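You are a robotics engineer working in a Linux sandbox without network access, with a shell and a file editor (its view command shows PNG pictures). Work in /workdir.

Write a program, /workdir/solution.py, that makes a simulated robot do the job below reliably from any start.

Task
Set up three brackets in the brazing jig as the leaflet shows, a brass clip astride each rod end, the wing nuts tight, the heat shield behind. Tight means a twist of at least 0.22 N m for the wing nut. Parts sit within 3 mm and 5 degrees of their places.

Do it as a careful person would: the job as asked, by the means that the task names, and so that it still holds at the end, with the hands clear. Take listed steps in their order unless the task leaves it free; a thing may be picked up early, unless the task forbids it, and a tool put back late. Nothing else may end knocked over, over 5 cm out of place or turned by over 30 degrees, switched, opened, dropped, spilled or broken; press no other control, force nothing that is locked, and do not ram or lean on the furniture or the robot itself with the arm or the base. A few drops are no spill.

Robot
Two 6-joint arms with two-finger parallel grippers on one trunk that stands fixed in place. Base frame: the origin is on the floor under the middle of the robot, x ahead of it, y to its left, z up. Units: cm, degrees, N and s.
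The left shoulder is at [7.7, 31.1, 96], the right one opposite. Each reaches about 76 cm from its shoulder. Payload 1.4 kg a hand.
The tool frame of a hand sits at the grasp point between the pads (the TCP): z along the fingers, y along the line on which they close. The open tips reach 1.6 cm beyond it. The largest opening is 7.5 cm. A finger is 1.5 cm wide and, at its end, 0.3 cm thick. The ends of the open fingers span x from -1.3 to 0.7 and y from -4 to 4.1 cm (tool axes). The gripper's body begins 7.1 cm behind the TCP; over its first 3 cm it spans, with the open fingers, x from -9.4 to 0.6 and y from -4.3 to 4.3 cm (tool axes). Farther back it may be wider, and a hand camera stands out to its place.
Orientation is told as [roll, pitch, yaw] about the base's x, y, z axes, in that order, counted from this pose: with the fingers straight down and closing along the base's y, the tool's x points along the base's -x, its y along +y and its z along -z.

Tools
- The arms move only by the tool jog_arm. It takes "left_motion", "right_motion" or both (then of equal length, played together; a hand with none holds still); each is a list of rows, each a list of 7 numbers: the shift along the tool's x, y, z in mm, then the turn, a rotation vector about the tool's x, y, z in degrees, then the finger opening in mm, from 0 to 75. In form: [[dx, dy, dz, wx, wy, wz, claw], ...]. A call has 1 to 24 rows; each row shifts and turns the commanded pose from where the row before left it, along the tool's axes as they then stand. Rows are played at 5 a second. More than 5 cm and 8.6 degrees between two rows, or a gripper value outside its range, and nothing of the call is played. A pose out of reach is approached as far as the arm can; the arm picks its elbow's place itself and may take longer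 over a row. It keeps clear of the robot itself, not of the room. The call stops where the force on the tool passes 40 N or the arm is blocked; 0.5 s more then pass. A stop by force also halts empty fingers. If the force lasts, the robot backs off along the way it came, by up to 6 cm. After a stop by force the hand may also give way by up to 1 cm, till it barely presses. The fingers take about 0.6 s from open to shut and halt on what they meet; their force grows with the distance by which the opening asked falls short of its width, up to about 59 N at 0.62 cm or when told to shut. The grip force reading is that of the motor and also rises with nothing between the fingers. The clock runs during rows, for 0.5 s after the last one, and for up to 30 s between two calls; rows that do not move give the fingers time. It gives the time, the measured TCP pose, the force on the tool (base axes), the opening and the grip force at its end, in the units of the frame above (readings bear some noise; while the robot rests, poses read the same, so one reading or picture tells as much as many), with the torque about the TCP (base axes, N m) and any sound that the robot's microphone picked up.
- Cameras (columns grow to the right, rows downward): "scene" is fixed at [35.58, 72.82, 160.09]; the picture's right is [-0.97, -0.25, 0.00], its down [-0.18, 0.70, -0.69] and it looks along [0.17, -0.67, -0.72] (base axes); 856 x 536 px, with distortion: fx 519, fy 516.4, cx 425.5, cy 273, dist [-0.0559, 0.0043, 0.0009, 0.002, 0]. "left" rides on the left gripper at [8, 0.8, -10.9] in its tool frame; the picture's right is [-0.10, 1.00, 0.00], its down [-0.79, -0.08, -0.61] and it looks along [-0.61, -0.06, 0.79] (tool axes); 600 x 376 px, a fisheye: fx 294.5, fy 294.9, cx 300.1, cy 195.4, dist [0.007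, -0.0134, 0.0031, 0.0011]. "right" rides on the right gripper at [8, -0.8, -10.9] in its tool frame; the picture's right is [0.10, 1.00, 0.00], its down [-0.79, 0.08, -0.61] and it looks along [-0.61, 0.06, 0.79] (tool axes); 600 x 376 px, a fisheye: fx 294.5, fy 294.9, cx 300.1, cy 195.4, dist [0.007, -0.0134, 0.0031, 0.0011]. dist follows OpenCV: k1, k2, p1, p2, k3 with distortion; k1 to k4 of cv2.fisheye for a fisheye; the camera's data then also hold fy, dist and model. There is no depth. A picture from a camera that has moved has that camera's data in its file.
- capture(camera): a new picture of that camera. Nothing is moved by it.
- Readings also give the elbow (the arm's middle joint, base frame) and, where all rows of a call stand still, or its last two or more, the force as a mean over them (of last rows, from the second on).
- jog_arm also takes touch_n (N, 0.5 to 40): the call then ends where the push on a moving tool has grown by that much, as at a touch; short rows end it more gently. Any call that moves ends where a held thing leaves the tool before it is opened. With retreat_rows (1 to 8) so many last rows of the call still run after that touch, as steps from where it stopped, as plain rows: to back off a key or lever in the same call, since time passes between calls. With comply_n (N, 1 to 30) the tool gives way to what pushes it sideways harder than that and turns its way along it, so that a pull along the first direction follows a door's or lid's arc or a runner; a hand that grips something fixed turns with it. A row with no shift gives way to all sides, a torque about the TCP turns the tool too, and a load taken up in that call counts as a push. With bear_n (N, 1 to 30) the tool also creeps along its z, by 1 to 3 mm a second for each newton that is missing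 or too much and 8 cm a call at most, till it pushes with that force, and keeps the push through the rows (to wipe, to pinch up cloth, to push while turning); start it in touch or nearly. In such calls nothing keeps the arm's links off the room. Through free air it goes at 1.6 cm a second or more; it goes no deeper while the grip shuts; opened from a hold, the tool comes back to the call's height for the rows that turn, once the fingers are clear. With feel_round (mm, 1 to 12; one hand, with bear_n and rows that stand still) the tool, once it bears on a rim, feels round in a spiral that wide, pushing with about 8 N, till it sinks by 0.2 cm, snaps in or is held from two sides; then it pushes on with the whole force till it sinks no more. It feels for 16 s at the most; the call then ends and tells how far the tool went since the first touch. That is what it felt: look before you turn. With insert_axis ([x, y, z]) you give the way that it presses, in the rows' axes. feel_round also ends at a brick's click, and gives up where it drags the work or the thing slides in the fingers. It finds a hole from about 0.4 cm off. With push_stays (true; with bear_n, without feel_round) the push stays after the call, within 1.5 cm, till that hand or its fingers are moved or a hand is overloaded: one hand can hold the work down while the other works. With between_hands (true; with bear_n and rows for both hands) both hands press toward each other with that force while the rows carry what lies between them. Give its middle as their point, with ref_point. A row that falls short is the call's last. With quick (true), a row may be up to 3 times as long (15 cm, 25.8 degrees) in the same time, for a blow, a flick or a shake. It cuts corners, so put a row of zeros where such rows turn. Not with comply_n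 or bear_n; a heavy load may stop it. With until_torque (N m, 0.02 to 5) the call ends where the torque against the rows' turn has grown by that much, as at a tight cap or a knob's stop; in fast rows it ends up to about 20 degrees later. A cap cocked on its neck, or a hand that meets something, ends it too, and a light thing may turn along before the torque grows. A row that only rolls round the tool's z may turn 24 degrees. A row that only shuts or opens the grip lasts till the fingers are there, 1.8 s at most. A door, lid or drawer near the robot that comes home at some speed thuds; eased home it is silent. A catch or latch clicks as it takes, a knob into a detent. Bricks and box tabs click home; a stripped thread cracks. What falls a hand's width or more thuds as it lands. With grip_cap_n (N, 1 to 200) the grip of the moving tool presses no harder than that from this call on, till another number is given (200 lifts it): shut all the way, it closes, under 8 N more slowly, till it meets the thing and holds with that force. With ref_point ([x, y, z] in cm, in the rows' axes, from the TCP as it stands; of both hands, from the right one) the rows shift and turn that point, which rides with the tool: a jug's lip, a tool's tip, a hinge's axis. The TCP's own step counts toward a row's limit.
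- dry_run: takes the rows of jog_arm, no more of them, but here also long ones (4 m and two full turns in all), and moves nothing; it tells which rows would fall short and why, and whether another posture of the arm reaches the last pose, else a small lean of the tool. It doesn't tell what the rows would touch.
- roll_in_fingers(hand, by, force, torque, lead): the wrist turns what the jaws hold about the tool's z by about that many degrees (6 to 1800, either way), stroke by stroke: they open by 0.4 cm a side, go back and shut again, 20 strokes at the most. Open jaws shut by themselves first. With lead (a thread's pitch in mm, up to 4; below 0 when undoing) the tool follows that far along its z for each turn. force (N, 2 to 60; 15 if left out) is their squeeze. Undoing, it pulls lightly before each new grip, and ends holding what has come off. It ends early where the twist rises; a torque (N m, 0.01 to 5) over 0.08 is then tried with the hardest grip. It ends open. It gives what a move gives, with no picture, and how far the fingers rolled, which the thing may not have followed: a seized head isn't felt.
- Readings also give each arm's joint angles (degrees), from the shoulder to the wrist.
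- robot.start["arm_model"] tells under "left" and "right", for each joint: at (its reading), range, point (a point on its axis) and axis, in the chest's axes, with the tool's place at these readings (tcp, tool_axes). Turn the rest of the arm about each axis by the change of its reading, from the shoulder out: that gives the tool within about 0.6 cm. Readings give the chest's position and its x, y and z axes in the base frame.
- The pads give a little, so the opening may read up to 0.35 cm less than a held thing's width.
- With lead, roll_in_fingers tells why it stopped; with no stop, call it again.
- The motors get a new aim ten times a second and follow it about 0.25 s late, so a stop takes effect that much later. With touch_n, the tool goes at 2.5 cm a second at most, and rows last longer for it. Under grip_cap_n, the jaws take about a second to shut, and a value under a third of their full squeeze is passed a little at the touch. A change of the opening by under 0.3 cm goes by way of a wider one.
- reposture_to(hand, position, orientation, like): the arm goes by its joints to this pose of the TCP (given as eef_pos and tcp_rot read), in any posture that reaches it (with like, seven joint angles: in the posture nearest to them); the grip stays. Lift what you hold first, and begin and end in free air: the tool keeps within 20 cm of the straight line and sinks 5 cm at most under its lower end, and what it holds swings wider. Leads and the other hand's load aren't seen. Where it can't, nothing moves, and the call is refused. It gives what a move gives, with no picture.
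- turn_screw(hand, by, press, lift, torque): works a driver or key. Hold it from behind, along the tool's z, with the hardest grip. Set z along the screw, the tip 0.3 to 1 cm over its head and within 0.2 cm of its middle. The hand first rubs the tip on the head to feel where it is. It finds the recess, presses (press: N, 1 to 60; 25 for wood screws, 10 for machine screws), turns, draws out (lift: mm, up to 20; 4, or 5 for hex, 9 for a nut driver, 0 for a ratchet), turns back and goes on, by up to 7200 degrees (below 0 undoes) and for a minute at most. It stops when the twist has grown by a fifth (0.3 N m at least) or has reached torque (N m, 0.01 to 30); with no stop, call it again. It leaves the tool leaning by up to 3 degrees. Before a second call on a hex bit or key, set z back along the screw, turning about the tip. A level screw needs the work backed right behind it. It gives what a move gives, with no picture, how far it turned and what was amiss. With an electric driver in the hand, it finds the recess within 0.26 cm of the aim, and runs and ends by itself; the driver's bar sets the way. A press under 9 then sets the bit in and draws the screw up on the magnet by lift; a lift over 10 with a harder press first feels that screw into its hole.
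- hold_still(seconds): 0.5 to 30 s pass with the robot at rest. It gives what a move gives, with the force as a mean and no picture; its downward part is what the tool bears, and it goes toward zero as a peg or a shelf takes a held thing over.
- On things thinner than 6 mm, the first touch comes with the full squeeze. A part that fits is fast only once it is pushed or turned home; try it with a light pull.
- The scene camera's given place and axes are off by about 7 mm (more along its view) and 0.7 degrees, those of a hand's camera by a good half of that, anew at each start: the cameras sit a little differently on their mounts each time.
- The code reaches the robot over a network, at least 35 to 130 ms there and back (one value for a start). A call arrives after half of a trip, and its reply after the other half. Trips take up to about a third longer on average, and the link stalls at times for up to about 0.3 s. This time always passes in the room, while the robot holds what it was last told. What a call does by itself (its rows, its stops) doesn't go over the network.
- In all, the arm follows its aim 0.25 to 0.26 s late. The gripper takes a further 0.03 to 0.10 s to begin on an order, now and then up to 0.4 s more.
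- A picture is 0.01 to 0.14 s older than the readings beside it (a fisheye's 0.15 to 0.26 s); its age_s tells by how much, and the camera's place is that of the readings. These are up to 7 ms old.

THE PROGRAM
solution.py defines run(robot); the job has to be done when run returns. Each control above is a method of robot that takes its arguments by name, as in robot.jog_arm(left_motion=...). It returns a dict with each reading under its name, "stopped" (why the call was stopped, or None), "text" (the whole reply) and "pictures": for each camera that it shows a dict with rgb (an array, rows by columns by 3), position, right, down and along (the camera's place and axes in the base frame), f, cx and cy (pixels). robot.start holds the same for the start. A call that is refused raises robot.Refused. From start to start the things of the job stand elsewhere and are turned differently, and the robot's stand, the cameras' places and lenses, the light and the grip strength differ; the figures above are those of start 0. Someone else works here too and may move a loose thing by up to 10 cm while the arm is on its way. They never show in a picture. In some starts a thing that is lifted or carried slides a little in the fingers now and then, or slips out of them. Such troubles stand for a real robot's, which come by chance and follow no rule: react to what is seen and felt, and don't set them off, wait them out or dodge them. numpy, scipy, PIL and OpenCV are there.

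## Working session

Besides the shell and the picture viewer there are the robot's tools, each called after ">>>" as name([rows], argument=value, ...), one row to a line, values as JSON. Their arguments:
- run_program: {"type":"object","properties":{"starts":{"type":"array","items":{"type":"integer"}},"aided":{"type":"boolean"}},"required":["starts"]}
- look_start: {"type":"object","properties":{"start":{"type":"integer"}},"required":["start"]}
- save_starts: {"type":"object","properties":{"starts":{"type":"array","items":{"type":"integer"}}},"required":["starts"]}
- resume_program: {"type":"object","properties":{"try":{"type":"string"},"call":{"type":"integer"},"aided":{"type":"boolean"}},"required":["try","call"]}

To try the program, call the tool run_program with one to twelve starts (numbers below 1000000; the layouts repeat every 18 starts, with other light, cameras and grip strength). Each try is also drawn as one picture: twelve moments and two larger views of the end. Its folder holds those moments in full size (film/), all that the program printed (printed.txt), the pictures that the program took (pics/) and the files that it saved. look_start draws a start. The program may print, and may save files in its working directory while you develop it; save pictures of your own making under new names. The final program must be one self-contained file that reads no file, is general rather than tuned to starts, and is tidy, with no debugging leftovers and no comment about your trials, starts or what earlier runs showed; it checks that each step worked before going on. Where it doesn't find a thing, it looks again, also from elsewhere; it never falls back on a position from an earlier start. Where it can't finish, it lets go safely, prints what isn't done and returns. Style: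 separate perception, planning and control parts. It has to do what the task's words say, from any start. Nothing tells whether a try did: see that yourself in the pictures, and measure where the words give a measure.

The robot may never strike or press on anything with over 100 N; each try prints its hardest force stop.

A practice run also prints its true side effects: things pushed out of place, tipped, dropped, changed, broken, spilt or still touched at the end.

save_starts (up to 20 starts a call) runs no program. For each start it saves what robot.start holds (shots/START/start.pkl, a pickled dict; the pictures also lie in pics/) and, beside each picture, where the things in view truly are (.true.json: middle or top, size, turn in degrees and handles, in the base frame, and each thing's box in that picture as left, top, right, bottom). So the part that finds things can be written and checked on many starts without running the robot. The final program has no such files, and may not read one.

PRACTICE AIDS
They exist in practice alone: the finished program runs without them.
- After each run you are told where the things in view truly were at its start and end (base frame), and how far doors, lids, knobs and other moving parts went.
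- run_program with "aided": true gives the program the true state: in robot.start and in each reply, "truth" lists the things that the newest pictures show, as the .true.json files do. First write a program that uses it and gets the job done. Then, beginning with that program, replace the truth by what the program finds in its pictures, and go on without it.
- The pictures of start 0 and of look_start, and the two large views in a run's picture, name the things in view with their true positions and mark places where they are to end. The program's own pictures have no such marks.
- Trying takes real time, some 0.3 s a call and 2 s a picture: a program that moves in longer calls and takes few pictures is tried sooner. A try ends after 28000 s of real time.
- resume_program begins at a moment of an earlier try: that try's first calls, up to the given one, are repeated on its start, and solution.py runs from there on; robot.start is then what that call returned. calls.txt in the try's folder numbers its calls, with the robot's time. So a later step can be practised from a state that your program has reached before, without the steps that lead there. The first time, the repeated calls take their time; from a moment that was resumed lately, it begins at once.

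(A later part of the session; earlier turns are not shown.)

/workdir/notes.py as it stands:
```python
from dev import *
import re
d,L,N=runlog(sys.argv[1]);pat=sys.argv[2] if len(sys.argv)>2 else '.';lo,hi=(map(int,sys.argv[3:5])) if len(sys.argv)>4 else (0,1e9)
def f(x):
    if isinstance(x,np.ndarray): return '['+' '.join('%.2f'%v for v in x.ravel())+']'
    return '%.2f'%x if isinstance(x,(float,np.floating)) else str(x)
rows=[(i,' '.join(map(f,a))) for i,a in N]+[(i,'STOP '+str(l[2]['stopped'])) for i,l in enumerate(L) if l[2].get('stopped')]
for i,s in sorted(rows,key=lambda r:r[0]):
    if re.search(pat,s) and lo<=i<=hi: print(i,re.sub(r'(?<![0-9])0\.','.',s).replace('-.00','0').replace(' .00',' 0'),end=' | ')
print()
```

>>> run_program(starts=[200,201,203,204,206,207,208,209])

```text
start 200: the program ran to its end; ended at 1673 s after 1023 calls; force stops 0; side effects: none; picture: runs/039_start200/film.png
truly, at the start (base frame, cm): sheet offcut middle [31.5, 34.2, 75.9], turned -87.0 degrees; bent rod middle [51.2, -29.1, 76.2], turned -89.0 degrees; clamp strap middle [26.7, -35.3, 75.1], turned -91.0 degrees; brass clip middle [32.1, 24.9, 75.3], turned -89.0 degrees; brass clip middle [32.1, 20.1, 75.3], turned -96.0 degrees; sheet offcut middle [39.5, 34.3, 75.9], turned -92.0 degrees; bent rod middle [51.2, -37.3, 76.2], turned -92.0 degrees; clamp strap middle [30.2, -52.9, 74.7], turned -33.0 degrees; brass clip middle [39.6, 25.0, 75.3], turned -82.0 degrees; brass clip middle [39.6, 20.2, 75.3], turned -89.0 degrees; sheet offcut middle [47.5, 34.4, 75.9], turned -88.0 degrees; bent rod middle [51.3, -45.5, 76.2], turned -88.0 degrees; clamp strap middle [64.5, -31.9, 74.7], turned -54.0 degrees; brass clip middle [47.1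, 25.1, 75.3], turned -75.0 degrees; brass clip middle [47.1, 20.3, 75.3], turned -82.0 degrees; heat shield middle [56.0, 29.4, 78.7], turned -89.0 degrees
truly, at the end (base frame, cm): sheet offcut middle [39.4, -17.2, 82.1], turned -90.0 degrees; bent rod middle [45.5, -17.1, 82.5], turned -91.0 degrees; clamp strap middle [45.6, -17.1, 83.1], turned -91.0 degrees; brass clip middle [40.6, -3.2, 82.6], turned -89.0 degrees; brass clip middle [40.5, -7.9, 82.6], turned -90.0 degrees; sheet offcut middle [39.4, -5.7, 82.1], turned -90.0 degrees; bent rod middle [45.5, -5.6, 82.5], turned -90.0 degrees; clamp strap middle [45.6, 5.9, 83.1], turned 90.0 degrees; brass clip middle [40.6, -14.6, 82.6], turned -90.0 degrees; brass clip middle [40.4, -19.5, 82.6], turned -91.0 degrees; sheet offcut middle [39.4, 5.8, 82.1], turned -90.0 degrees; bent rod middle [45.5, 5.9, 82.5], turned -90.0 degrees; clamp strap middle [45.5, -5.6, 83.1], turned -89.0 degrees; brass clip middle [40.7, 3.6, 82.6], turned -91.0 degrees; brass clip middle [40.6, 8.3, 82.6], turned -90.0 degrees; heat shield middle [54.6, -5.5, 85.0], turned -90.0 degrees
The three brackets are set up, the nuts are tight and the shield stands behind them.
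real 2614 cpu 221 calls 1024

start 201: the program ran to its end; ended at 1929 s after 1177 calls; force stops 2, the hardest at 64 N; side effects: none; picture: runs/039_start201/film.png
truly, at the start (base frame, cm): sheet offcut middle [38.5, 33.9, 75.9], turned -88.0 degrees; bent rod middle [57.5, -30.4, 76.2], turned -89.0 degrees; clamp strap middle [51.0, -56.6, 74.7], turned 161.0 degrees; brass clip middle [39.0, 24.6, 75.3], turned -90.0 degrees; brass clip middle [39.1, 19.8, 75.3], turned -97.0 degrees; sheet offcut middle [46.5, 34.0, 75.9], turned -93.0 degrees; bent rod middle [57.5, -38.6, 76.2], turned -92.0 degrees; clamp strap middle [67.9, -18.8, 74.7], turned -6.0 degrees; brass clip middle [46.5, 24.7, 75.3], turned -83.0 degrees; brass clip middle [46.6, 19.9, 75.3], turned -90.0 degrees; sheet offcut middle [54.5, 34.1, 75.9], turned -89.0 degrees; bent rod middle [57.5, -46.8, 76.2], turned -89.0 degrees; clamp strap middle [43.8, -50.2, 75.3], turned 90.0 degrees; brass clip middle [54.0, 24.7, 75.3], turned -76.0 degrees; brass clip middle [54.1, 20.0, 75.3], turned -83.0 degrees; heat shield middle [63.0, 29.0, 78.7], turned -90.0 degrees
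truly, at the end (base frame, cm): sheet offcut middle [44.4, -17.2, 82.1], turned -90.0 degrees; bent rod middle [50.5, -5.6, 82.5], turned -90.0 degrees; clamp strap middle [50.5, -5.6, 83.1], turned -88.0 degrees; brass clip middle [45.8, -14.7, 82.6], turned -91.0 degrees; brass clip middle [45.6, -19.5, 82.6], turned -90.0 degrees; sheet offcut middle [44.4, -5.7, 82.1], turned -89.0 degrees; bent rod middle [50.5, -17.1, 82.5], turned -90.0 degrees; clamp strap middle [50.6, -17.1, 83.1], turned 92.0 degrees; brass clip middle [45.6, -8.0, 82.6], turned -90.0 degrees; brass clip middle [45.3, 8.3, 82.6], turned -90.0 degrees; sheet offcut middle [44.4, 5.8, 82.1], turned -90.0 degrees; bent rod middle [50.5, 5.9, 82.5], turned -90.0 degrees; clamp strap middle [50.7, 5.9, 83.5], turned 23.0 degrees; brass clip middle [45.6, -3.2, 82.6], turned -90.0 degrees; brass clip middle [45.6, 3.5, 82.6], turned -90.0 degrees; heat shield middle [59.6, -5.7, 85.0], turned -90.0 degrees
Not done: the left bracket, its clip seems out of place.
real 3006 cpu 263 calls 1178

start 203: the program ran to its end; ended at 2406 s after 1500 calls; force stops 0; side effects: none; picture: runs/039_start203/film.png
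truly, at the start (base frame, cm): sheet offcut middle [48.3, 35.9, 75.9], turned -87.0 degrees; bent rod middle [68.8, -29.7, 76.2], turned -90.0 degrees; clamp strap middle [46.2, -55.5, 74.7], turned 110.0 degrees; brass clip middle [48.9, 26.6, 75.3], turned -89.0 degrees; brass clip middle [48.9, 21.8, 75.3], turned -96.0 degrees; sheet offcut middle [56.3, 36.0, 75.9], turned -92.0 degrees; bent rod middle [68.6, -37.9, 76.2], turned -93.0 degrees; clamp strap middle [59.2, -56.4, 74.7], turned 0.0 degrees; brass clip middle [56.4, 26.7, 75.3], turned -82.0 degrees; sheet offcut middle [64.3, 36.1, 75.9], turned -88.0 degrees; bent rod middle [68.5, -46.1, 76.2], turned -90.0 degrees; clamp strap middle [54.2, -37.0, 75.6], turned 119.0 degrees; brass clip middle [63.9, 26.8, 75.3], turned -75.0 degrees; heat shield middle [72.8, 31.0, 78.7], turned -89.0 degrees; wing nut middle [48.1, -30.2, 75.9], turned 32.0 degrees; wing nut middle [48.8, -37.4, 75.9], turned -71.0 degrees
truly, at the end (base frame, cm): sheet offcut middle [54.4, -17.1, 82.1], turned -90.0 degrees; bent rod middle [60.5, -17.1, 82.5], turned -90.0 degrees; clamp strap middle [60.7, -5.6, 83.1], turned 91.0 degrees; brass clip middle [55.6, -19.6, 82.6], turned -90.0 degrees; brass clip middle [55.6, -14.7, 82.6], turned -89.0 degrees; sheet offcut middle [54.4, -5.7, 82.1], turned -91.0 degrees; bent rod middle [60.5, -5.6, 82.5], turned -90.0 degrees; clamp strap middle [60.6, -17.0, 83.1], turned -90.0 degrees; brass clip middle [55.5, -7.9, 82.6], turned -89.0 degrees; brass clip middle [55.8, -3.2, 82.6], turned -90.0 degrees; sheet offcut middle [54.4, 5.8, 82.1], turned -89.0 degrees; bent rod middle [60.5, 5.9, 82.5], turned -90.0 degrees; clamp strap middle [60.6, 5.9, 83.1], turned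 91.0 degrees; brass clip middle [55.5, 3.5, 82.6], turned -90.0 degrees; brass clip middle [55.7, 8.3, 82.6], turned -89.0 degrees; heat shield middle [69.6, -5.5, 85.0], turned -90.0 degrees
Not done: the middle bracket, its clip seems out of place.
real 3649 cpu 277 calls 1501

start 204: the program ran to its end; ended at 2162 s after 1206 calls; force stops 0; side effects: none; picture: runs/039_start204/film.png
truly, at the start (base frame, cm): sheet offcut middle [43.3, 43.0, 75.9], turned -85.0 degrees; bent rod middle [64.4, -19.2, 76.2], turned -88.0 degrees; clamp strap middle [48.2, -20.1, 75.6], turned 99.0 degrees; brass clip middle [44.2, 33.7, 75.3], turned -87.0 degrees; brass clip middle [44.4, 28.9, 75.3], turned -94.0 degrees; sheet offcut middle [51.3, 43.4, 75.9], turned -90.0 degrees; bent rod middle [64.5, -27.4, 76.2], turned -91.0 degrees; clamp strap middle [39.7, -17.0, 75.1], turned 98.0 degrees; brass clip middle [51.7, 34.1, 75.3], turned -80.0 degrees; brass clip middle [51.9, 29.3, 75.3], turned -87.0 degrees; sheet offcut middle [59.3, 43.7, 75.9], turned -86.0 degrees; bent rod middle [64.7, -35.6, 76.2], turned -88.0 degrees; clamp strap middle [49.4, -44.8, 74.7], turned -73.0 degrees; brass clip middle [59.2, 34.4, 75.3], turned -73.0 degrees; brass clip middle [59.4, 29.6, 75.3], turned -80.0 degrees; heat shield middle [68.0, 39.0, 78.7], turned -87.0 degrees
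truly, at the end (base frame, cm): sheet offcut middle [49.4, -7.2, 82.1], turned -89.0 degrees; bent rod middle [55.5, 15.9, 82.5], turned -90.0 degrees; clamp strap middle [55.7, 4.4, 83.1], turned 91.0 degrees; brass clip middle [50.5, -9.4, 82.6], turned -90.0 degrees; brass clip middle [50.7, -4.6, 82.6], turned -90.0 degrees; sheet offcut middle [49.4, 4.3, 82.1], turned -90.0 degrees; bent rod middle [55.5, 4.4, 82.5], turned -90.0 degrees; clamp strap middle [55.6, -7.0, 83.1], turned 91.0 degrees; brass clip middle [50.5, 2.1, 82.6], turned -90.0 degrees; brass clip middle [50.6, 18.4, 82.6], turned -90.0 degrees; sheet offcut middle [49.4, 15.9, 82.1], turned -89.0 degrees; bent rod middle [55.5, -7.1, 82.5], turned -90.0 degrees; clamp strap middle [49.4, -44.8, 74.7], turned -73.0 degrees; brass clip middle [50.7, 6.8, 82.6], turned -91.0 degrees; brass clip middle [50.7, 13.6, 82.6], turned -90.0 degrees; heat shield middle [64.5, 4.4, 85.0], turned -90.0 degrees
Not done: the left bracket, from its strap on: a strap would not sit.
real 3251 cpu 357 calls 1207

start 206: the program ran to its end; ended at 1712 s after 1004 calls; force stops 2, the hardest at 40 N; side effects: none; picture: runs/039_start206/film.png
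truly, at the start (base frame, cm): sheet offcut middle [36.5, 33.6, 75.9], turned -88.0 degrees; bent rod middle [57.2, -30.9, 76.2], turned -93.0 degrees; clamp strap middle [45.3, -48.5, 75.6], turned 123.0 degrees; brass clip middle [37.1, 24.3, 75.3], turned -90.0 degrees; brass clip middle [37.1, 19.5, 75.3], turned -97.0 degrees; sheet offcut middle [44.5, 33.6, 75.9], turned -93.0 degrees; bent rod middle [56.7, -39.1, 76.2], turned -96.0 degrees; clamp strap middle [36.8, -8.6, 74.7], turned -72.0 degrees; brass clip middle [44.6, 24.3, 75.3], turned -83.0 degrees; brass clip middle [44.6, 19.5, 75.3], turned -90.0 degrees; sheet offcut middle [52.5, 33.6, 75.9], turned -89.0 degrees; bent rod middle [56.1, -47.3, 76.2], turned -92.0 degrees; clamp strap middle [43.1, -55.8, 74.7], turned -158.0 degrees; brass clip middle [52.1, 24.3, 75.3], turned -76.0 degrees; brass clip middle [52.1, 19.5, 75.3], turned -83.0 degrees; heat shield middle [61.0, 28.6, 78.7], turned -90.0 degrees
truly, at the end (base frame, cm): sheet offcut middle [44.4, -17.2, 82.1], turned -90.0 degrees; bent rod middle [50.5, -17.1, 82.5], turned -90.0 degrees; clamp strap middle [50.7, 6.0, 83.1], turned 87.0 degrees; brass clip middle [45.7, -7.9, 82.6], turned -90.0 degrees; brass clip middle [45.6, -19.5, 82.6], turned -90.0 degrees; sheet offcut middle [44.4, -5.6, 82.1], turned -89.0 degrees; bent rod middle [50.5, -5.6, 82.5], turned -90.0 degrees; clamp strap middle [50.6, -17.1, 83.1], turned -88.0 degrees; brass clip middle [45.5, -14.7, 82.6], turned -89.0 degrees; brass clip middle [45.8, -3.2, 82.6], turned -89.0 degrees; sheet offcut middle [44.4, 5.8, 82.1], turned -90.0 degrees; bent rod middle [50.5, 5.9, 82.5], turned -90.0 degrees; clamp strap middle [50.5, -5.6, 83.1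], turned -89.0 degrees; brass clip middle [45.7, 3.5, 82.6], turned -90.0 degrees; brass clip middle [45.6, 8.3, 82.6], turned -89.0 degrees; heat shield middle [66.8, -6.2, 74.6], turned -86.0 degrees
Not done: the heat shield, the shield stands neither in its holders nor in the forks.
real 2633 cpu 197 calls 1005

start 207: the program ran to its end; ended at 1623 s after 980 calls; force stops 0; side effects: none; picture: runs/039_start207/film.png
truly, at the start (base frame, cm): sheet offcut middle [40.4, 33.6, 75.9], turned -89.0 degrees; bent rod middle [56.3, -29.5, 76.2], turned -86.0 degrees; clamp strap middle [36.7, -54.9, 74.7], turned -25.0 degrees; brass clip middle [40.7, 24.3, 75.3], turned -91.0 degrees; brass clip middle [40.6, 19.5, 75.3], turned -98.0 degrees; sheet offcut middle [48.3, 33.5, 75.9], turned -94.0 degrees; bent rod middle [56.8, -37.7, 76.2], turned -89.0 degrees; clamp strap middle [44.4, -35.4, 75.6], turned -88.0 degrees; brass clip middle [48.2, 24.2, 75.3], turned -84.0 degrees; brass clip middle [48.1, 19.4, 75.3], turned -91.0 degrees; sheet offcut middle [56.4, 33.4, 75.9], turned -90.0 degrees; bent rod middle [57.3, -45.9, 76.2], turned -85.0 degrees; clamp strap middle [67.4, -32.2, 75.0], turned -93.0 degrees; brass clip middle [55.7, 24.1, 75.3], turned -77.0 degrees; brass clip middle [55.6, 19.3, 75.3], turned -84.0 degrees; heat shield middle [64.8, 28.1, 78.7], turned -91.0 degrees
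truly, at the end (base frame, cm): sheet offcut middle [44.4, -17.2, 82.1], turned -89.0 degrees; bent rod middle [50.5, 5.9, 82.5], turned -90.0 degrees; clamp strap middle [50.6, -5.6, 83.1], turned 91.0 degrees; brass clip middle [45.7, -8.0, 82.6], turned -90.0 degrees; brass clip middle [45.7, -19.5, 82.6], turned -90.0 degrees; sheet offcut middle [44.4, -5.7, 82.1], turned -90.0 degrees; bent rod middle [50.5, -5.6, 82.5], turned -91.0 degrees; clamp strap middle [50.7, 5.8, 83.1], turned -90.0 degrees; brass clip middle [45.7, 8.3, 82.6], turned -90.0 degrees; brass clip middle [45.6, -14.8, 82.6], turned -89.0 degrees; sheet offcut middle [44.4, 5.8, 82.1], turned -90.0 degrees; bent rod middle [50.5, -17.1, 82.5], turned -90.0 degrees; clamp strap middle [50.5, -17.1, 83.1], turned -89.0 degrees; brass clip middle [45.7, 3.5, 82.6], turned -91.0 degrees; brass clip middle [45.7, -3.1, 82.6], turned -90.0 degrees; heat shield middle [59.6, -5.5, 85.0], turned -90.0 degrees
The three brackets are set up, the nuts are tight and the shield stands behind them.
real 2497 cpu 198 calls 981

start 208: the program ran to its end; ended at 2308 s after 1092 calls; force stops 0; side effects: none; picture: runs/039_start208/film.png
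truly, at the start (base frame, cm): sheet offcut middle [50.6, 33.6, 75.9], turned -89.0 degrees; bent rod middle [67.5, -30.4, 76.2], turned -89.0 degrees; clamp strap middle [43.0, -19.1, 74.7], turned 42.0 degrees; brass clip middle [50.9, 24.3, 75.3], turned -91.0 degrees; brass clip middle [50.9, 19.5, 75.3], turned -98.0 degrees; sheet offcut middle [58.6, 33.5, 75.9], turned -94.0 degrees; bent rod middle [67.5, -38.6, 76.2], turned -92.0 degrees; clamp strap middle [48.3, -53.2, 75.2], turned 38.0 degrees; brass clip middle [58.4, 24.2, 75.3], turned -84.0 degrees; brass clip middle [58.4, 19.4, 75.3], turned -91.0 degrees; sheet offcut middle [66.6, 33.3, 75.9], turned -90.0 degrees; bent rod middle [67.5, -46.8, 76.2], turned -89.0 degrees; clamp strap middle [56.8, -42.9, 75.6], turned 128.0 degrees; brass clip middle [65.9, 24.1, 75.3], turned -77.0 degrees; brass clip middle [65.9, 19.3, 75.3], turned -84.0 degrees; heat shield middle [75.0, 28.1, 78.7], turned -91.0 degrees
truly, at the end (base frame, cm): sheet offcut middle [54.4, -17.2, 82.1], turned -90.0 degrees; bent rod middle [60.5, 5.9, 82.5], turned -90.0 degrees; clamp strap middle [43.0, -19.1, 74.7], turned 42.0 degrees; brass clip middle [55.7, -3.3, 82.6], turned -90.0 degrees; brass clip middle [55.8, -8.0, 82.6], turned -90.0 degrees; sheet offcut middle [54.4, -5.7, 82.1], turned -89.0 degrees; bent rod middle [60.5, -17.1, 82.5], turned -90.0 degrees; clamp strap middle [48.3, -53.2, 75.2], turned 37.0 degrees; brass clip middle [58.6, 24.0, 75.3], turned -82.0 degrees; brass clip middle [58.8, 19.2, 75.3], turned -89.0 degrees; sheet offcut middle [54.4, 5.8, 82.1], turned -90.0 degrees; bent rod middle [60.5, -5.6, 82.5], turned -90.0 degrees; clamp strap middle [60.7, -17.1, 83.1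], turned 90.0 degrees; brass clip middle [55.6, -19.4, 82.6], turned -90.0 degrees; brass clip middle [55.5, -14.7, 82.6], turned -90.0 degrees; heat shield middle [69.6, -5.5, 85.0], turned -90.0 degrees
Not done: the left bracket, from its clip on: a clip lies out of reach.
Not done: the middle bracket, from its clip on: a clip lies out of reach.
real 3593 cpu 783 calls 1093

start 209: the program ran to its end; ended at 1736 s after 1036 calls; force stops 0; side effects: none; picture: runs/039_start209/film.png
truly, at the start (base frame, cm): sheet offcut middle [44.8, 39.7, 75.9], turned -91.0 degrees; bent rod middle [64.1, -23.9, 76.2], turned -87.0 degrees; clamp strap middle [54.0, -29.1, 75.6], turned -121.0 degrees; brass clip middle [44.7, 30.4, 75.3], turned -93.0 degrees; brass clip middle [44.5, 25.6, 75.3], turned -100.0 degrees; sheet offcut middle [52.7, 39.3, 75.9], turned -96.0 degrees; bent rod middle [64.4, -32.1, 76.2], turned -90.0 degrees; clamp strap middle [41.8, -48.9, 74.7], turned 22.0 degrees; brass clip middle [52.2, 30.0, 75.3], turned -86.0 degrees; brass clip middle [52.0, 25.2, 75.3], turned -93.0 degrees; sheet offcut middle [60.7, 38.8, 75.9], turned -92.0 degrees; bent rod middle [64.7, -40.3, 76.2], turned -87.0 degrees; clamp strap middle [53.3, -50.6, 74.7], turned 158.0 degrees; brass clip middle [59.7, 29.6, 75.3], turned -79.0 degrees; brass clip middle [59.4, 24.8, 75.3], turned -86.0 degrees; heat shield middle [68.9, 33.2, 78.7], turned -93.0 degrees
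truly, at the end (base frame, cm): sheet offcut middle [49.4, -12.2, 82.1], turned -90.0 degrees; bent rod middle [55.5, -0.6, 82.5], turned -90.0 degrees; clamp strap middle [55.7, 10.9, 83.1], turned -93.0 degrees; brass clip middle [50.5, -3.0, 82.6], turned -90.0 degrees; brass clip middle [50.7, -9.7, 82.6], turned -90.0 degrees; sheet offcut middle [49.4, -0.6, 82.1], turned -89.0 degrees; bent rod middle [55.5, 10.9, 82.5], turned -91.0 degrees; clamp strap middle [55.6, -0.6, 83.1], turned 91.0 degrees; brass clip middle [50.6, -14.4, 82.6], turned -89.0 degrees; brass clip middle [50.6, 1.9, 82.6], turned -90.0 degrees; sheet offcut middle [49.4, 10.9, 82.1], turned -90.0 degrees; bent rod middle [55.5, -12.1, 82.5], turned -90.0 degrees; clamp strap middle [55.6, -12.1, 83.1], turned -89.0 degrees; brass clip middle [50.6, 13.3, 82.6], turned -90.0 degrees; brass clip middle [50.6, 8.6, 82.6], turned -90.0 degrees; heat shield middle [64.6, -0.5, 85.0], turned -90.0 degrees
The three brackets are set up, the nuts are tight and the shield stands behind them.
real 2678 cpu 180 calls 1037
```

```bash
cd /workdir; awk 'NR%8==0' live/load.log | head -20; ls live; for s in 200 201 203 204 206 207 208 209; do echo == $s; python3 notes.py 039_start$s '^(trouble|STOP|amiss|resync|board)' | cut -c1-2500 | sed 's/STOP [^|]*torque grew[^|]*|//g'; done
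```

```text
20:52:22 0.97 0.77 0.50 1252 2732
20:56:22 1.31 1.45 0.88 1150 2834
21:00:22 1.49 1.38 0.98 1198 2786
21:04:22 0.70 1.06 0.95 1240 2743
21:08:23 0.86 0.94 0.92 1355 2629
21:12:23 1.40 1.05 0.96 1426 2558
21:16:23 1.42 1.15 1.02 1375 2608
21:20:23 1.04 1.07 1.01 1380 2604
21:24:23 0.99 1.08 1.02 1440 2544
21:28:24 1.02 1.02 1.01 1444 2540
21:32:24 0.75 0.89 0.96 1401 2582
21:36:24 0.77 0.89 0.96 1108 2876
21:40:24 0.42 0.72 0.88 871 3113
21:44:24 0.21 0.42 0.71 768 3216
21:48:24 0.31 0.29 0.58 654 3330
21:52:25 0.07 0.22 0.49 381 3603
59059_10734.txt
59061_10742.txt
59062_10750.txt
59064_10758.txt
59113_10780.txt
59114_10786.txt
59119_10798.txt
59120_10802.txt
load.log
== 200
428 amiss [] | 526 trouble a strap lies otherwise than it seemed | 532 trouble a strap lies otherwise than it seemed | 690  692  804  806  914  916  935 amiss [] | 951 board [39.79 28.75 74.90] 1.89 | 1006 amiss [] | 1021 board [43.23 29.38 74.90] 1.75 | 
== 201
223 trouble a clip is not where it was seen | 342 trouble a clip does not sit right | 404 trouble a clip does not sit right | 469 trouble a clip does not sit right | 551 amiss [] | 565 STOP stopped in row 12 (right hand): the held thing left the tool; the commanded pose is now the measured one | 566 trouble a strap slipped out of the fingers | 664 STOP stopped in row 24 (right hand): the force on the tool passed its limit at 54 N (the readings are from after the stop); the commanded pose is now the measured one | 667 STOP stopped in row 10 (right hand): the force on the tool passed its limit at 64 N (the readings are from after the stop); the commanded pose is now the measured one | 682 trouble a strap is held awkwardly | 715 trouble a strap is held awkwardly | 853  855  955  957  1053  1055  1076 amiss [] | 1094 board [39.50 29.22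 74.90] .46 | 1158 amiss ['clip', 'strap'] | 1175 board [50.02 28.84 74.90] .08 | 
== 203
121 board [52.79 30.79 74.90] 1.48 | 172 trouble a sheet does not sit right | 177 trouble a sheet lies otherwise than it seemed | 278 trouble a sheet is held awkwardly | 610 trouble a clip does not sit right | 672 trouble a clip is held awkwardly | 706 trouble a clip does not sit right | 750 amiss ['clip'] | 790 amiss [] | 1096  1102  1104  1261  1263  1378  1384  1386  1404 amiss [] | 1422 board [44.84 30.44 74.89] 2.95 | 1479 amiss ['clip'] | 1498 board [59.58 31.16 74.89] 2.30 | 
== 204
84 board [53.27 38.32 74.88] 3.53 | 291 trouble a clip does not sit right | 499 amiss ['clip'] | 547 amiss ['clip'] | 582 trouble a strap is not where it was seen | 597 trouble a strap is not where it was seen | 612 trouble a strap is not where it was seen | 627 trouble a strap is not where it was seen | 642 trouble a strap is not where it was seen | 657 trouble a strap is not where it was seen | 672 trouble a strap is not where it was seen | 687 trouble a strap is not where it was seen | 702 trouble a strap is not where it was seen | 717 trouble a strap is not where it was seen | 758 trouble a strap is not where it was seen | 767 trouble a strap is not where it was seen | 776 trouble a strap is not where it was seen | 785 trouble a strap is not where it was seen | 794 trouble a strap is not where it was seen | 803 trouble a strap is not where it was seen | 812 trouble a strap is not where it was seen | 827 trouble a strap lies otherwise than it seemed | 972  974  1090  1092  1110 amiss [] | 1129 board [40.50 38.02 74.88] 4.91 | 1185 amiss [] | 1204 board [54.97 38.81 74.88] 3.69 | 
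== 206
250 trouble a clip does not sit right | 390 trouble a clip is not where it was seen | 431 amiss [] | 516 STOP stopped in row 3 (right hand): the force on the tool passed its limit at 40 N (the readings are from after the stop); the commanded pose is now the measured one | 525 STOP stopped in row 1 (right hand): the force on the tool passed its limit at 40 N (the readings are from after the stop); the commanded pose is now the measured one | 597 STOP stopped in row 6 (left hand): the held thing left the tool; the commanded pose is now the measured one | 666 STOP stopped in row 6 (left hand): the held thing left the tool; the commanded pose is now the measured one | 685  687  780  782  878  880  898 amiss [] | 916 board [39.68 29.01 74.89] -.12 | 960 STOP stopped in row 5 (left hand): the held thing left the tool; the commanded pose is now the measured one | 985 amiss [] | 1002 board [48.20 28.47 74.89] -.91 | 
== 207
438 amiss [] | 672  674  766  768  864  866  884 amiss [] | 903 board [39.57 28.82 74.90] -.98 | 960 amiss [] | 978 board [51.64 28.21 74.90] -1.42 | 
== 208
129 board [52.49 28.12 74.90] .71 | 357 trouble a clip does not sit right | 452 trouble a clip does not sit right | 486 trouble a clip does not sit right | 698 amiss ['clip'] | 826 amiss [] | 969  975  981  983  998 amiss [] | 1015 board [44.64 27.94 74.90] 1.96 | 1070 amiss [] | 1090 board [62.03 28.30 74.90] 1.08 | 
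== 209
83 board [53.05 33.95 74.90] -1.70 | 417 amiss [] | 642  648  654  656 STOP stopped in row 15 (left hand): the held thing left the tool; the commanded pose is now the measured one | 663  665  790  796  798  919  921  939 amiss [] | 958 board [39.81 33.61 74.89] -.76 | 1015 amiss [] | 1034 board [56.04 34.26 74.89] -1.26 | 
```

View /workdir/runs/039_start201/film.png

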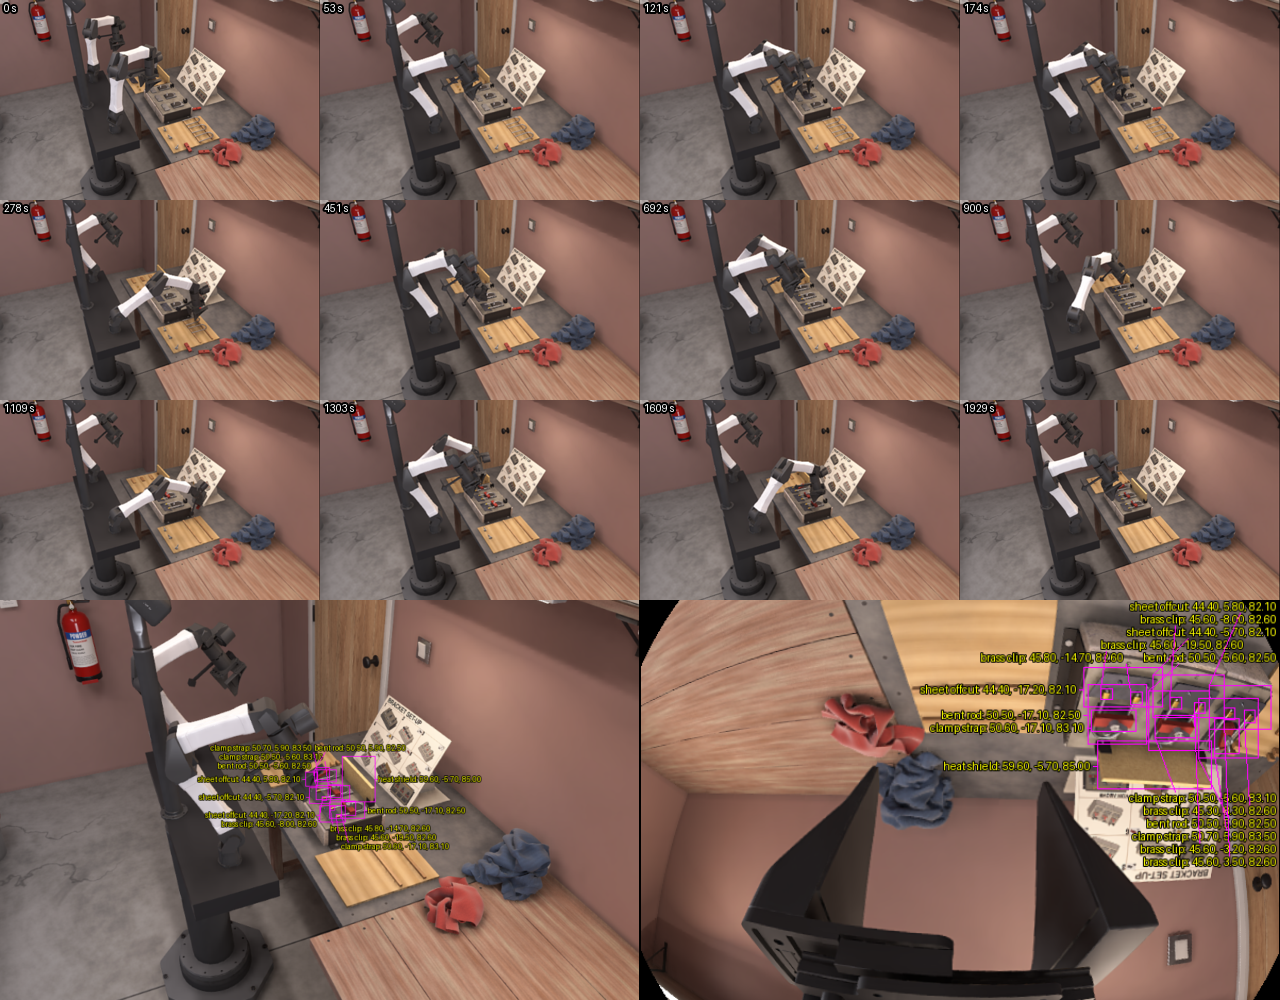

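```bash
cd /workdir && cat src/e_world.py
```

```text
# =============================================================================
# Perception: the things on the table
# =============================================================================

class Terrain:
    """The height of the highest body over each spot of the table."""

    CELL = 0.1
    FIRST, COUNT = np.array([100, -800]), np.array([900, 1600])

    def __init__(self, bodies, below=None):
        self.heights = np.full(self.COUNT, TABLE, np.float32) if below is None else below.heights.copy()
        for shape, where in bodies:
            for cells, _, top in shape.columns(where, self.CELL):
                index = self.index(cells)
                self.heights[index] = np.maximum(self.heights[index], top)
        self._widened = {0: self.heights}

    def index(self, cells):
        return tuple(np.moveaxis(np.clip(cells - self.FIRST, 0, self.COUNT - 1), -1, 0))

    def at(self, points, margin=0.0):
        """The greatest height within a margin of each point."""
        cells = round(margin / self.CELL)
        if cells not in self._widened:
            disc = cv2.getStructuringElement(cv2.MORPH_ELLIPSE if cells < 6 else cv2.MORPH_RECT, (2 * cells + 1,) * 2)
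            self._widened[cells] = cv2.dilate(self.heights, disc)
        return self._widened[cells][self.index(np.rint(points[..., :2] / self.CELL).astype(int))]

    def rest(self, shape, where):
        """The pose in which a body comes to lie when it is let down from a pose."""
        for _ in range(3):
            points, middle = shape.underside(where, 0.1 if shape.radius < 4 else 0.2), carry(where, shape.middle)
            arms = np.c_[np.ones(len(points)), points[:, :2] - middle[:2]]
            lift, along_x, along_y = linprog((1, 0, 0), -arms, points[:, 2] - self.at(points),
                                             bounds=[(None, None), (-0.2, 0.2), (-0.2, 0.2)]).x
            lean = step_pose(np.r_[0, 0, 0, np.degrees([along_y, -along_x, 0])])[:3, :3]
            where = shifted(turned(where, lean, middle), lift * Z)
            if math.hypot(along_x, along_y) < 0.02:
                break
        return where


def reddish(colours):
    red, green, blue = np.moveaxis(colours, -1, 0)
    return (red > 1.9 * green) & (red > 1.9 * blue) & (red > 30)


def like_poses(kind, where):
    """The poses in which a part sits just as well."""
    step = 10 if kind == "nut" else KINDS[kind][1]
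    return [where @ flat_pose(0, 0, 0, yaw) for yaw in range(0, 360, step)]


def attitudes_of(kind):
    """All ways in which a part can lie, also those that look the same."""
    return [attitude @ rot(Z, yaw) for attitude in KINDS[kind][2] for yaw in range(0, 360, KINDS[kind][1])]


def alike(kind, a, b, shift, turn):
    """Whether two poses of a part differ by less than a shift and a turn."""
    near = np.linalg.norm(carry(a, SHAPES[kind].middle) - carry(b, SHAPES[kind].middle)) < shift
    return near and any(angle_between(a @ flat_pose(0, 0, 0, yaw), b) < turn for yaw in range(0, 360, KINDS[kind][1]))


def lying_spread(where, shift, turn):
    """Covariance, in its own axes, of a part that may be shifted and turned on what it lies on."""
    to_own = adjoint(pose(turn=where[:3, :3].T))
    return to_own @ spread_of((shift, shift, 0.08), (1.5, 1.5, turn)) @ to_own.T


class View:
    """A picture and the hand whose camera took it."""

    def __init__(self, data, hand):
        self.picture, self.camera, self.hand = Picture(data), hand.camera, hand

    def hand_bodies(self):
        return hand_bodies(self.hand.tool.pose, self.hand.opening)

    def pixels(self, points):
        """Where points of the base frame show, and whether they are in the picture."""
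        ahead = carry(inverse(self.camera.pose), points)
        pixels = self.picture.pixels(ahead)
        return pixels, self.picture.covers(pixels) & (ahead[..., 2] > 1)

    def range_to(self, point):
        return float(np.linalg.norm(self.camera.pose[:3, 3] - point))


class World:
    """Everything that has been found, kept up to date from pictures."""

    def __init__(self, start):
        self.belief = Belief()
        self.floor = Frame(self.belief, None, np.eye(4), spread_of(0, 0))
        self.hands = {side: Hand(self.belief, self.floor, side, start) for side in SHOULDERS}
        self.things = []

    def all(self, *kinds):
        return [thing for thing in self.things if thing.kind in kinds]

    @property
    def jig(self):
        return self.all("jig")[0]

    def add(self, kind, where, spread, parent=None):
        parent = parent or self.floor
        self.things.append(Thing(self.belief, parent, kind, inverse(parent.pose) @ where, spread))
        return self.things[-1]

    def terrain(self, without=()):
        lying = [thing for thing in self.things if thing not in without and not self.is_held(thing)]
        return Terrain([thing.body for thing in lying])

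    def loose(self, kind):
        return [thing for thing in self.all(kind) if thing.seat is None]

    def is_held(self, thing):
        return any(thing.parent is hand.tool for hand in self.hands.values())

    def take_hold(self, hand, thing, square=None):
        """The fingers have closed on a part; square is the tool's pose on it if both pads lie flat."""
        tool = hand.tool
        thing.seat = None
        thing.attach(tool)
        thing.loosen(spread_of((0.04, 0.4, 0.04), (6.0, 0.7, 6.0)), tool.pose)
        if square is not None:
            held = turned(thing.pose, rot(Z, yaw_of(tool.pose @ inverse(thing.pose @ square))), thing.centre)
            thing.local = inverse(tool.pose) @ held
            thing.pin(tool.pose @ inverse(square), spread_of((5.0, 0.02, 5.0), (0.3, 30.0, 0.3)), tool, tool.pose)

    def let_go(self, thing, parent):
        thing.attach(parent)
        thing.loosen(spread_of(0.08, 1.0), pose(thing.centre))

    def lose(self, thing):
        """A part is no longer where it was thought to be."""
        thing.attach(self.floor)
        self.things.remove(thing)

    def slide(self, board, motion, grip):
        """A board, and what lies on it, has been moved along the table by a hand that held it at a pose."""
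        for thing in self.things:
            local = carry(inverse(board.pose), thing.centre)
            if thing is not board and (np.abs(local[:2]) < (16, 12)).all():
                thing.attach(board)
        shift = carry(motion, grip[:3, 3]) - grip[:3, 3]
        board.local = shifted(turned(board.pose, rot(Z, yaw_of(motion)), grip[:3, 3]), shift * (1, 1, 0))
        board.loosen(spread_of((0.3, 0.3, 0.0), (0.0, 0.0, 2.0)), pose(grip[:3, 3]))

    # ---- following what is known ----

    def screens(self, view, centre, radius, without=()):
        """The bodies that may hide something in a ball from a camera."""
        eye = view.camera.pose[:3, 3]
        ray, found = unit(centre - eye), view.hand_bodies()
        for thing in self.things:
            offset = thing.centre - eye
            along = np.clip(offset @ ray, 0, view.range_to(centre))
            if thing not in without and np.linalg.norm(offset - along * ray) < radius + thing.shape.radius:
                found.append(thing.body)
        return found

    def fit(self, view, where, bodies, spread, without=(), guesses=3, possible=None):
        """Fit bodies that belong to a pose, given the covariance of that pose against the camera."""
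        shape, first = bodies[0]
        screens = self.screens(view, carry(first, shape.middle), shape.radius, without)
        back = inverse(where)
        return best_fit(view.picture, back @ view.camera.pose, [(s, back @ w) for s, w in bodies],
                        [(s, back @ w) for s, w in screens], spread, guesses, possible)

    def take_fit(self, view, frame, where, fit):
        seen = inverse(view.camera.pose) @ where @ fit.motion @ fit.anchor
        self.belief.learn(frame, fit.anchor, view.camera, seen, fit.information, fit.pull)

    def match(self, view, thing, extra=0.0):
        """The fit of a thing in a view, given some more doubt than the belief has. What is held stays between the pads."""
        def possible(motion):
            return not self.is_held(thing) or pad_inset(carry(thing.local @ motion, thing.shape.samples[0])).max() > -0.1

        return self.fit(view, thing.pose, [thing.body], thing.spread(view.camera) + extra, [thing], 5, possible)

    def follow(self, view, thing, enough=0.45):
        """Correct the belief by where a view shows a thing. Gives the fit, or None if it is out of view."""
        fit = self.match(view, thing)
        if fit is not None and fit.merit > enough:
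            self.take_fit(view, thing, thing.pose, fit)
        return fit

    def follow_widely(self, view, thing, doubt, axes=None):
        """As follow, but a thing may also have moved by a further doubt, given about some axes."""
        to_own = np.eye(6) if axes is None else adjoint(inverse(thing.pose) @ axes)
        fit, wider = (self.match(view, thing, extra) for extra in (0.0, to_own @ doubt @ to_own.T))
        if wider and wider.merit > 0.5 and (fit is None or wider.outweighs(fit, 0.06 if fit.merit < 0.65 else 0.14)):
            note("wider", thing.kind, fit and fit.merit, wider.merit, pose_step(wider.motion))
            thing.loosen(doubt, axes)
            fit = wider
        if fit is not None and fit.merit > 0.45:
            self.take_fit(view, thing, thing.pose, fit)
        return fit

    def choose(self, view, thing, poses, doubt):
        """Find a part in one of some poses on the jig, or else near where it was thought to be. Tells if it was seen."""
        play, found = spread_of(*PLAY[thing.kind]), []
        for where in poses:
            to_own = adjoint(inverse(where) @ self.jig.pose)
            blur = to_own @ self.jig.spread(view.camera) @ to_own.T
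            found.append((self.fit(view, where, [(thing.shape, where)], play + blur, [thing], 2), where))
        fit, where = max(found, key=lambda pair: pair[0].evidence if pair[0] else 0.0)
        free = self.match(view, thing, doubt)
        note("choose", thing.kind, fit and fit.merit, free and free.merit, fit and free and (free.evidence - fit.evidence) / fit.outline.size)
        if fit and fit.merit > 0.5 and not (free and free.outweighs(fit, 0.14)):
            thing.attach(self.jig)
            thing.restart(where, play)
        elif free and free.merit > 0.55:
            thing.loosen(doubt)
            fit, where = free, thing.pose
        else:
            return False
        self.take_fit(view, thing, where, fit)
        return True

    def recognise(self, view, thing, fixture, poses, doubt):
        """Find a thing near one of some poses in the frame of a fixture. Tells if it was seen."""
        found = []
        for local in poses:
            where, to_own = fixture.pose @ local, adjoint(inverse(local))
            blur = to_own @ fixture.spread(view.camera) @ to_own.T
            fit = self.fit(view, where, [(thing.shape, where)], doubt + blur, [thing], 4)
            note("recognise", fit and fit.merit, fit and pose_step(fit.motion))
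            if fit and fit.merit > 0.6:
                found.append((fit, where))
        if found:
            fit, where = max(found, key=lambda pair: pair[0].evidence)
            if thing not in self.things:
                self.things.append(thing)
            thing.attach(fixture)
            thing.restart(where, doubt)
            self.take_fit(view, thing, where, fit)
        return bool(found)

    def sits(self, view, thing, seat):
        """Whether a view shows a part on a seat of the jig's frame."""
        def nearest():
            return min(like_poses(thing.kind, self.jig.pose @ seat), key=lambda where: angle_between(where, thing.pose))

        seen = self.choose(view, thing, [nearest()], spread_of(0.3, 4.0))
        note("sits", thing.kind, pose_step(inverse(nearest()) @ thing.pose))
        return seen and alike(thing.kind, thing.pose, nearest(), *((0.5, 9.0) if thing.kind == "nut" else (0.24, 4.2)))

    def follow_fingers(self, view):
        """Correct the camera's place on the hand by where it sees the fingers."""
        tool = view.hand.tool
        held = [(thing.shape, thing.local) for thing in self.things if thing.parent is tool]
        *fingers, palm = hand_bodies(np.eye(4), view.hand.opening)
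        fit = best_fit(view.picture, view.camera.local, fingers, held + [palm], tool.spread(view.camera), 5)
        if fit is not None and fit.merit > 0.4:
            self.take_fit(view, tool, tool.pose, fit)
        return fit and fit.merit

    def follow_fixtures(self, view):
        """Correct the belief by the jig and the boards that are near. A load may have bent the arm further than usual."""
        tool = view.hand.tool
        fixtures = sorted(self.all("jig", "sheet board", "rod board"), key=lambda thing: view.range_to(thing.centre))
        for thing in fixtures:
            fit = self.match(view, thing) if view.range_to(thing.centre) < 55 else None
            if fit is not None and thing is fixtures[0] and fit.outline.size > 40:
                to_own = adjoint(inverse(thing.pose) @ tool.pose)
                wider = self.match(view, thing, to_own @ Hand.BEND @ to_own.T)
                note("fix", thing.kind, fit.merit, wider and wider.merit)
                if wider and wider.outweighs(fit, 0.04):
                    tool.loosen(Hand.BEND)
                    fit = wider
            if fit is not None and fit.merit > 0.55:
                self.take_fit(view, thing, thing.pose, fit)

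    def follow_parts(self, view):
        """Correct the loose parts that a view shows, and forget those that are plainly not there."""
        for thing in self.all("sheet", "rod", "clip", "strap", "nut"):
            if thing.seat is None and not self.is_held(thing) and view.range_to(thing.centre) < 40:
                fit = self.follow(view, thing, 0.5)
                if fit is not None and fit.outline.share > 0.7:
                    thing.merits.append(fit.merit)
                    if fit.merit < 0.42:
                        self.lose(thing)

    # ---- finding what is not known ----

    def find_fixture(self, view, kind, height, xs, ys, yaws):
        """Find the jig or a board anywhere in a region of the table."""
        def bodies(where):
            return [(SHAPES[kind], where)] + [(SHAPES["shield"], where @ IN_HOLDERS)] * (kind == "sheet board")

        tile, best, found = 12.0, [], []
        shifts = grid((tile / 2, tile / 2, 0), 0.5)
        screens = [thing.body for thing in self.things] + view.hand_bodies()
        for x, y, yaw in itertools.product(np.arange(*xs, tile) + tile / 2, np.arange(*ys, tile) + tile / 2, yaws):
            where = flat_pose(x, y, height, yaw)
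            outline = Outline(view.picture, view.camera.pose, bodies(where), screens)
            if outline.size > 30:
                scores = outline.match(shifts, 2.0)
                best.append((scores.max(), shifted(where, shifts[scores.argmax()])))
        for _, where in sorted(best, key=lambda pair: -pair[0])[:6]:
            spread = spread_of((0.5, 0.5, 0.02), (0.05, 0.05, 1.5)) + self.blur_at(view, where)
            fit = self.fit(view, where, bodies(where), spread)
            if fit is not None and fit.merit > 0.55 and fit.outline.share > 0.4:
                found.append((fit, where))
        if found:
            fit, where = max(found, key=lambda pair: pair[0].merit)
            thing = self.add(kind, where, spread_of((3.0, 3.0, 0.02), (0.05, 0.05, 5.0 if len(yaws) > 1 else 0.3)))
            self.take_fit(view, thing, where, fit)
            if kind == "sheet board":
                self.add("shield", thing.pose @ IN_HOLDERS, spread_of((0.05, 0.5, 0.02), (0.1, 0.5, 0.3)), thing)
        return bool(found)

    def blur_at(self, view, where):
        """How unsure it is where a camera shows a pose of the base frame."""
        back = adjoint(inverse(where))
        return back @ self.floor.spread(view.camera) @ back.T

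    def candidates(self, view, kind, terrain, middle, spans, attitudes):
        """Poses in a region at which a part of a kind matches the picture's edges best."""
        shape, found = SHAPES[kind], []
        tile = min(5.0, 2 * max(spans))
        tiles = grid((*np.maximum(np.array(spans) - tile / 2, 0), 0), tile) + (*middle[:2], 0)
        for spot in tiles:
            spot[2] = terrain.at(spot)
            cell = view.range_to(spot) / view.picture.focal[0]
            blur = 1.0 if shape.radius < 12 * cell else 2.0
            shifts = grid((tile / 2, tile / 2, 0), max(1.2 * blur * cell, shape.radius / 20))
            tops = spot + shifts
            tops[:, 2] = terrain.at(tops) + min(shape.middle[2], 0.7)
            pixels, shown = view.pixels(tops)
            shown &= (tops[:, 0] > self.jig.pose[0, 3] + TABLE_EDGE) | (terrain.at(tops) > TABLE + 0.5)
            if kind == "strap":
                shown &= reddish(view.picture.sample(cv2.dilate(view.picture.colours, None), pixels[None])[0])
            if not shown.any():
                continue
            shifts = shifts[shown]
            for index, attitude in enumerate(attitudes):
                period = KINDS[kind][1] if index == 0 else 360
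                for yaw in np.arange(0, period, np.clip(60 / shape.radius, 6, 20)):
                    where = pose(turn=rot(Z, yaw) @ attitude)
                    feet = carry(where, [*shape.samples[0][::max(1, len(shape.samples[0]) // 40)], shape.middle])
                    where[:3, 3] = spot - (*carry(where, shape.middle)[:2], feet[:, 2].min())
                    outline = Outline(view.picture, view.camera.pose, [(shape, where)])
                    if outline.size > 4:
                        feet = feet + where[:3, 3] + shifts[:, None] * (1, 1, 0)
                        shifts[:, 2] = (terrain.at(feet) - feet[..., 2]).max(1)
                        scores = outline.match(shifts, blur, 40)
                        found.append((scores.max(), index, shifted(where, shifts[scores.argmax()])))
        return sorted(found, key=lambda row: -row[0])

    def unexplained(self, view, without=()):
        """A view with the edges of the fingers and of all known things wiped out."""
        *fingers, palm = view.hand_bodies()
        bodies = [thing.body for thing in self.things if thing not in without] + fingers
        rest = copy.copy(view)
        rest.picture = view.picture.without(Outline(view.picture, view.camera.pose, bodies, [palm]).strokes)
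        return rest

    def sightings(self, view, kind, middle, spans, attitudes, without=()):
        """Fits of parts of a kind in a region that no known thing explains, the best first, with their poses."""
        shape, terrain, rest = SHAPES[kind], self.terrain(without), self.unexplained(view, without)
        found, tried = [], []
        for _, _, where in self.candidates(rest, kind, terrain, middle, spans, attitudes):
            rivals = [other for other in tried if alike(kind, where, other, shape.radius, 181)]
            if len(rivals) < (4 if max(spans) > 1 else 7) and not any(alike(kind, where, other, 0.4 * shape.radius, 30) for other in rivals):
                tried.append(where)
            if len(tried) == 16:
                break
        for where in tried:
            where = terrain.rest(shape, where)
            fit = self.fit(rest, where, [(shape, where)], lying_spread(where, 0.3, 20 / math.sqrt(shape.radius)), without, 2)
            if fit is not None and fit.outline.share > 0.4:
                found.append((fit, where))
        return sorted(found, key=lambda pair: -pair[0].evidence)

    def discover(self, view, kind, middle, spans, attitudes, glimpses=False):
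        """Add the parts of a kind that a view plainly shows in a region; those of which it has a glimpse are in doubt."""
        added, taken = [], [other.centre for other in self.all(kind)]
        for fit, where in self.sightings(view, kind, middle, spans, attitudes):
            centre, whole = carry(where @ fit.motion, SHAPES[kind].middle), fit.outline.share > 0.7
            if fit.merit > 0.58 and all(np.linalg.norm(other - centre) > SHAPES[kind].radius for other in taken):
                taken.append(centre)
                if whole or (glimpses and fit.merit > 0.7):
                    added.append(self.add(kind, where, lying_spread(where, 3.0, 20.0)))
                    self.take_fit(view, added[-1], where, fit)
                    added[-1].merits.append(fit.merit if whole else 0.55)
        return added

    def reconsider(self, view, thing):
        """Check from near by whether a loose part lies otherwise than was thought; forget it if it is gone."""
        kind = thing.kind
        if kind == "shield":
            return self.follow(view, thing, 0.6) is not None
        fit = self.follow_widely(view, thing, lying_spread(thing.pose, 0.3, 4.0))
        merit = fit.merit if fit else 0.0
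        if merit < 0.6 or (not thing.revised and (merit < 0.75 or kind == "clip")):
            thing.revised = True
            attitudes = KINDS[kind][2] if merit < 0.6 or tilt_of(thing.pose) > 45 else [UPRIGHT]
            for other, where in self.sightings(view, kind, thing.centre, (0.5, 0.5), attitudes, [thing])[:1]:
                note("other", kind, merit, other.merit, angle_between(where, thing.pose))
                if other.merit > 0.58 and (fit is None or other.outweighs(fit, 0.03)):
                    turn = min((flat_pose(0, 0, 0, yaw) for yaw in range(0, 360, KINDS[kind][1])),
                               key=lambda turn: angle_between(where @ turn, thing.pose))
                    thing.restart(where, lying_spread(where, 3.0, 20.0))
                    self.take_fit(view, thing, where, other)
                    thing.turn_axes(turn)
                    merit = other.merit
        thing.merits.append(merit)
        if merit <= 0.5:
            self.lose(thing)
        return merit > 0.5
```

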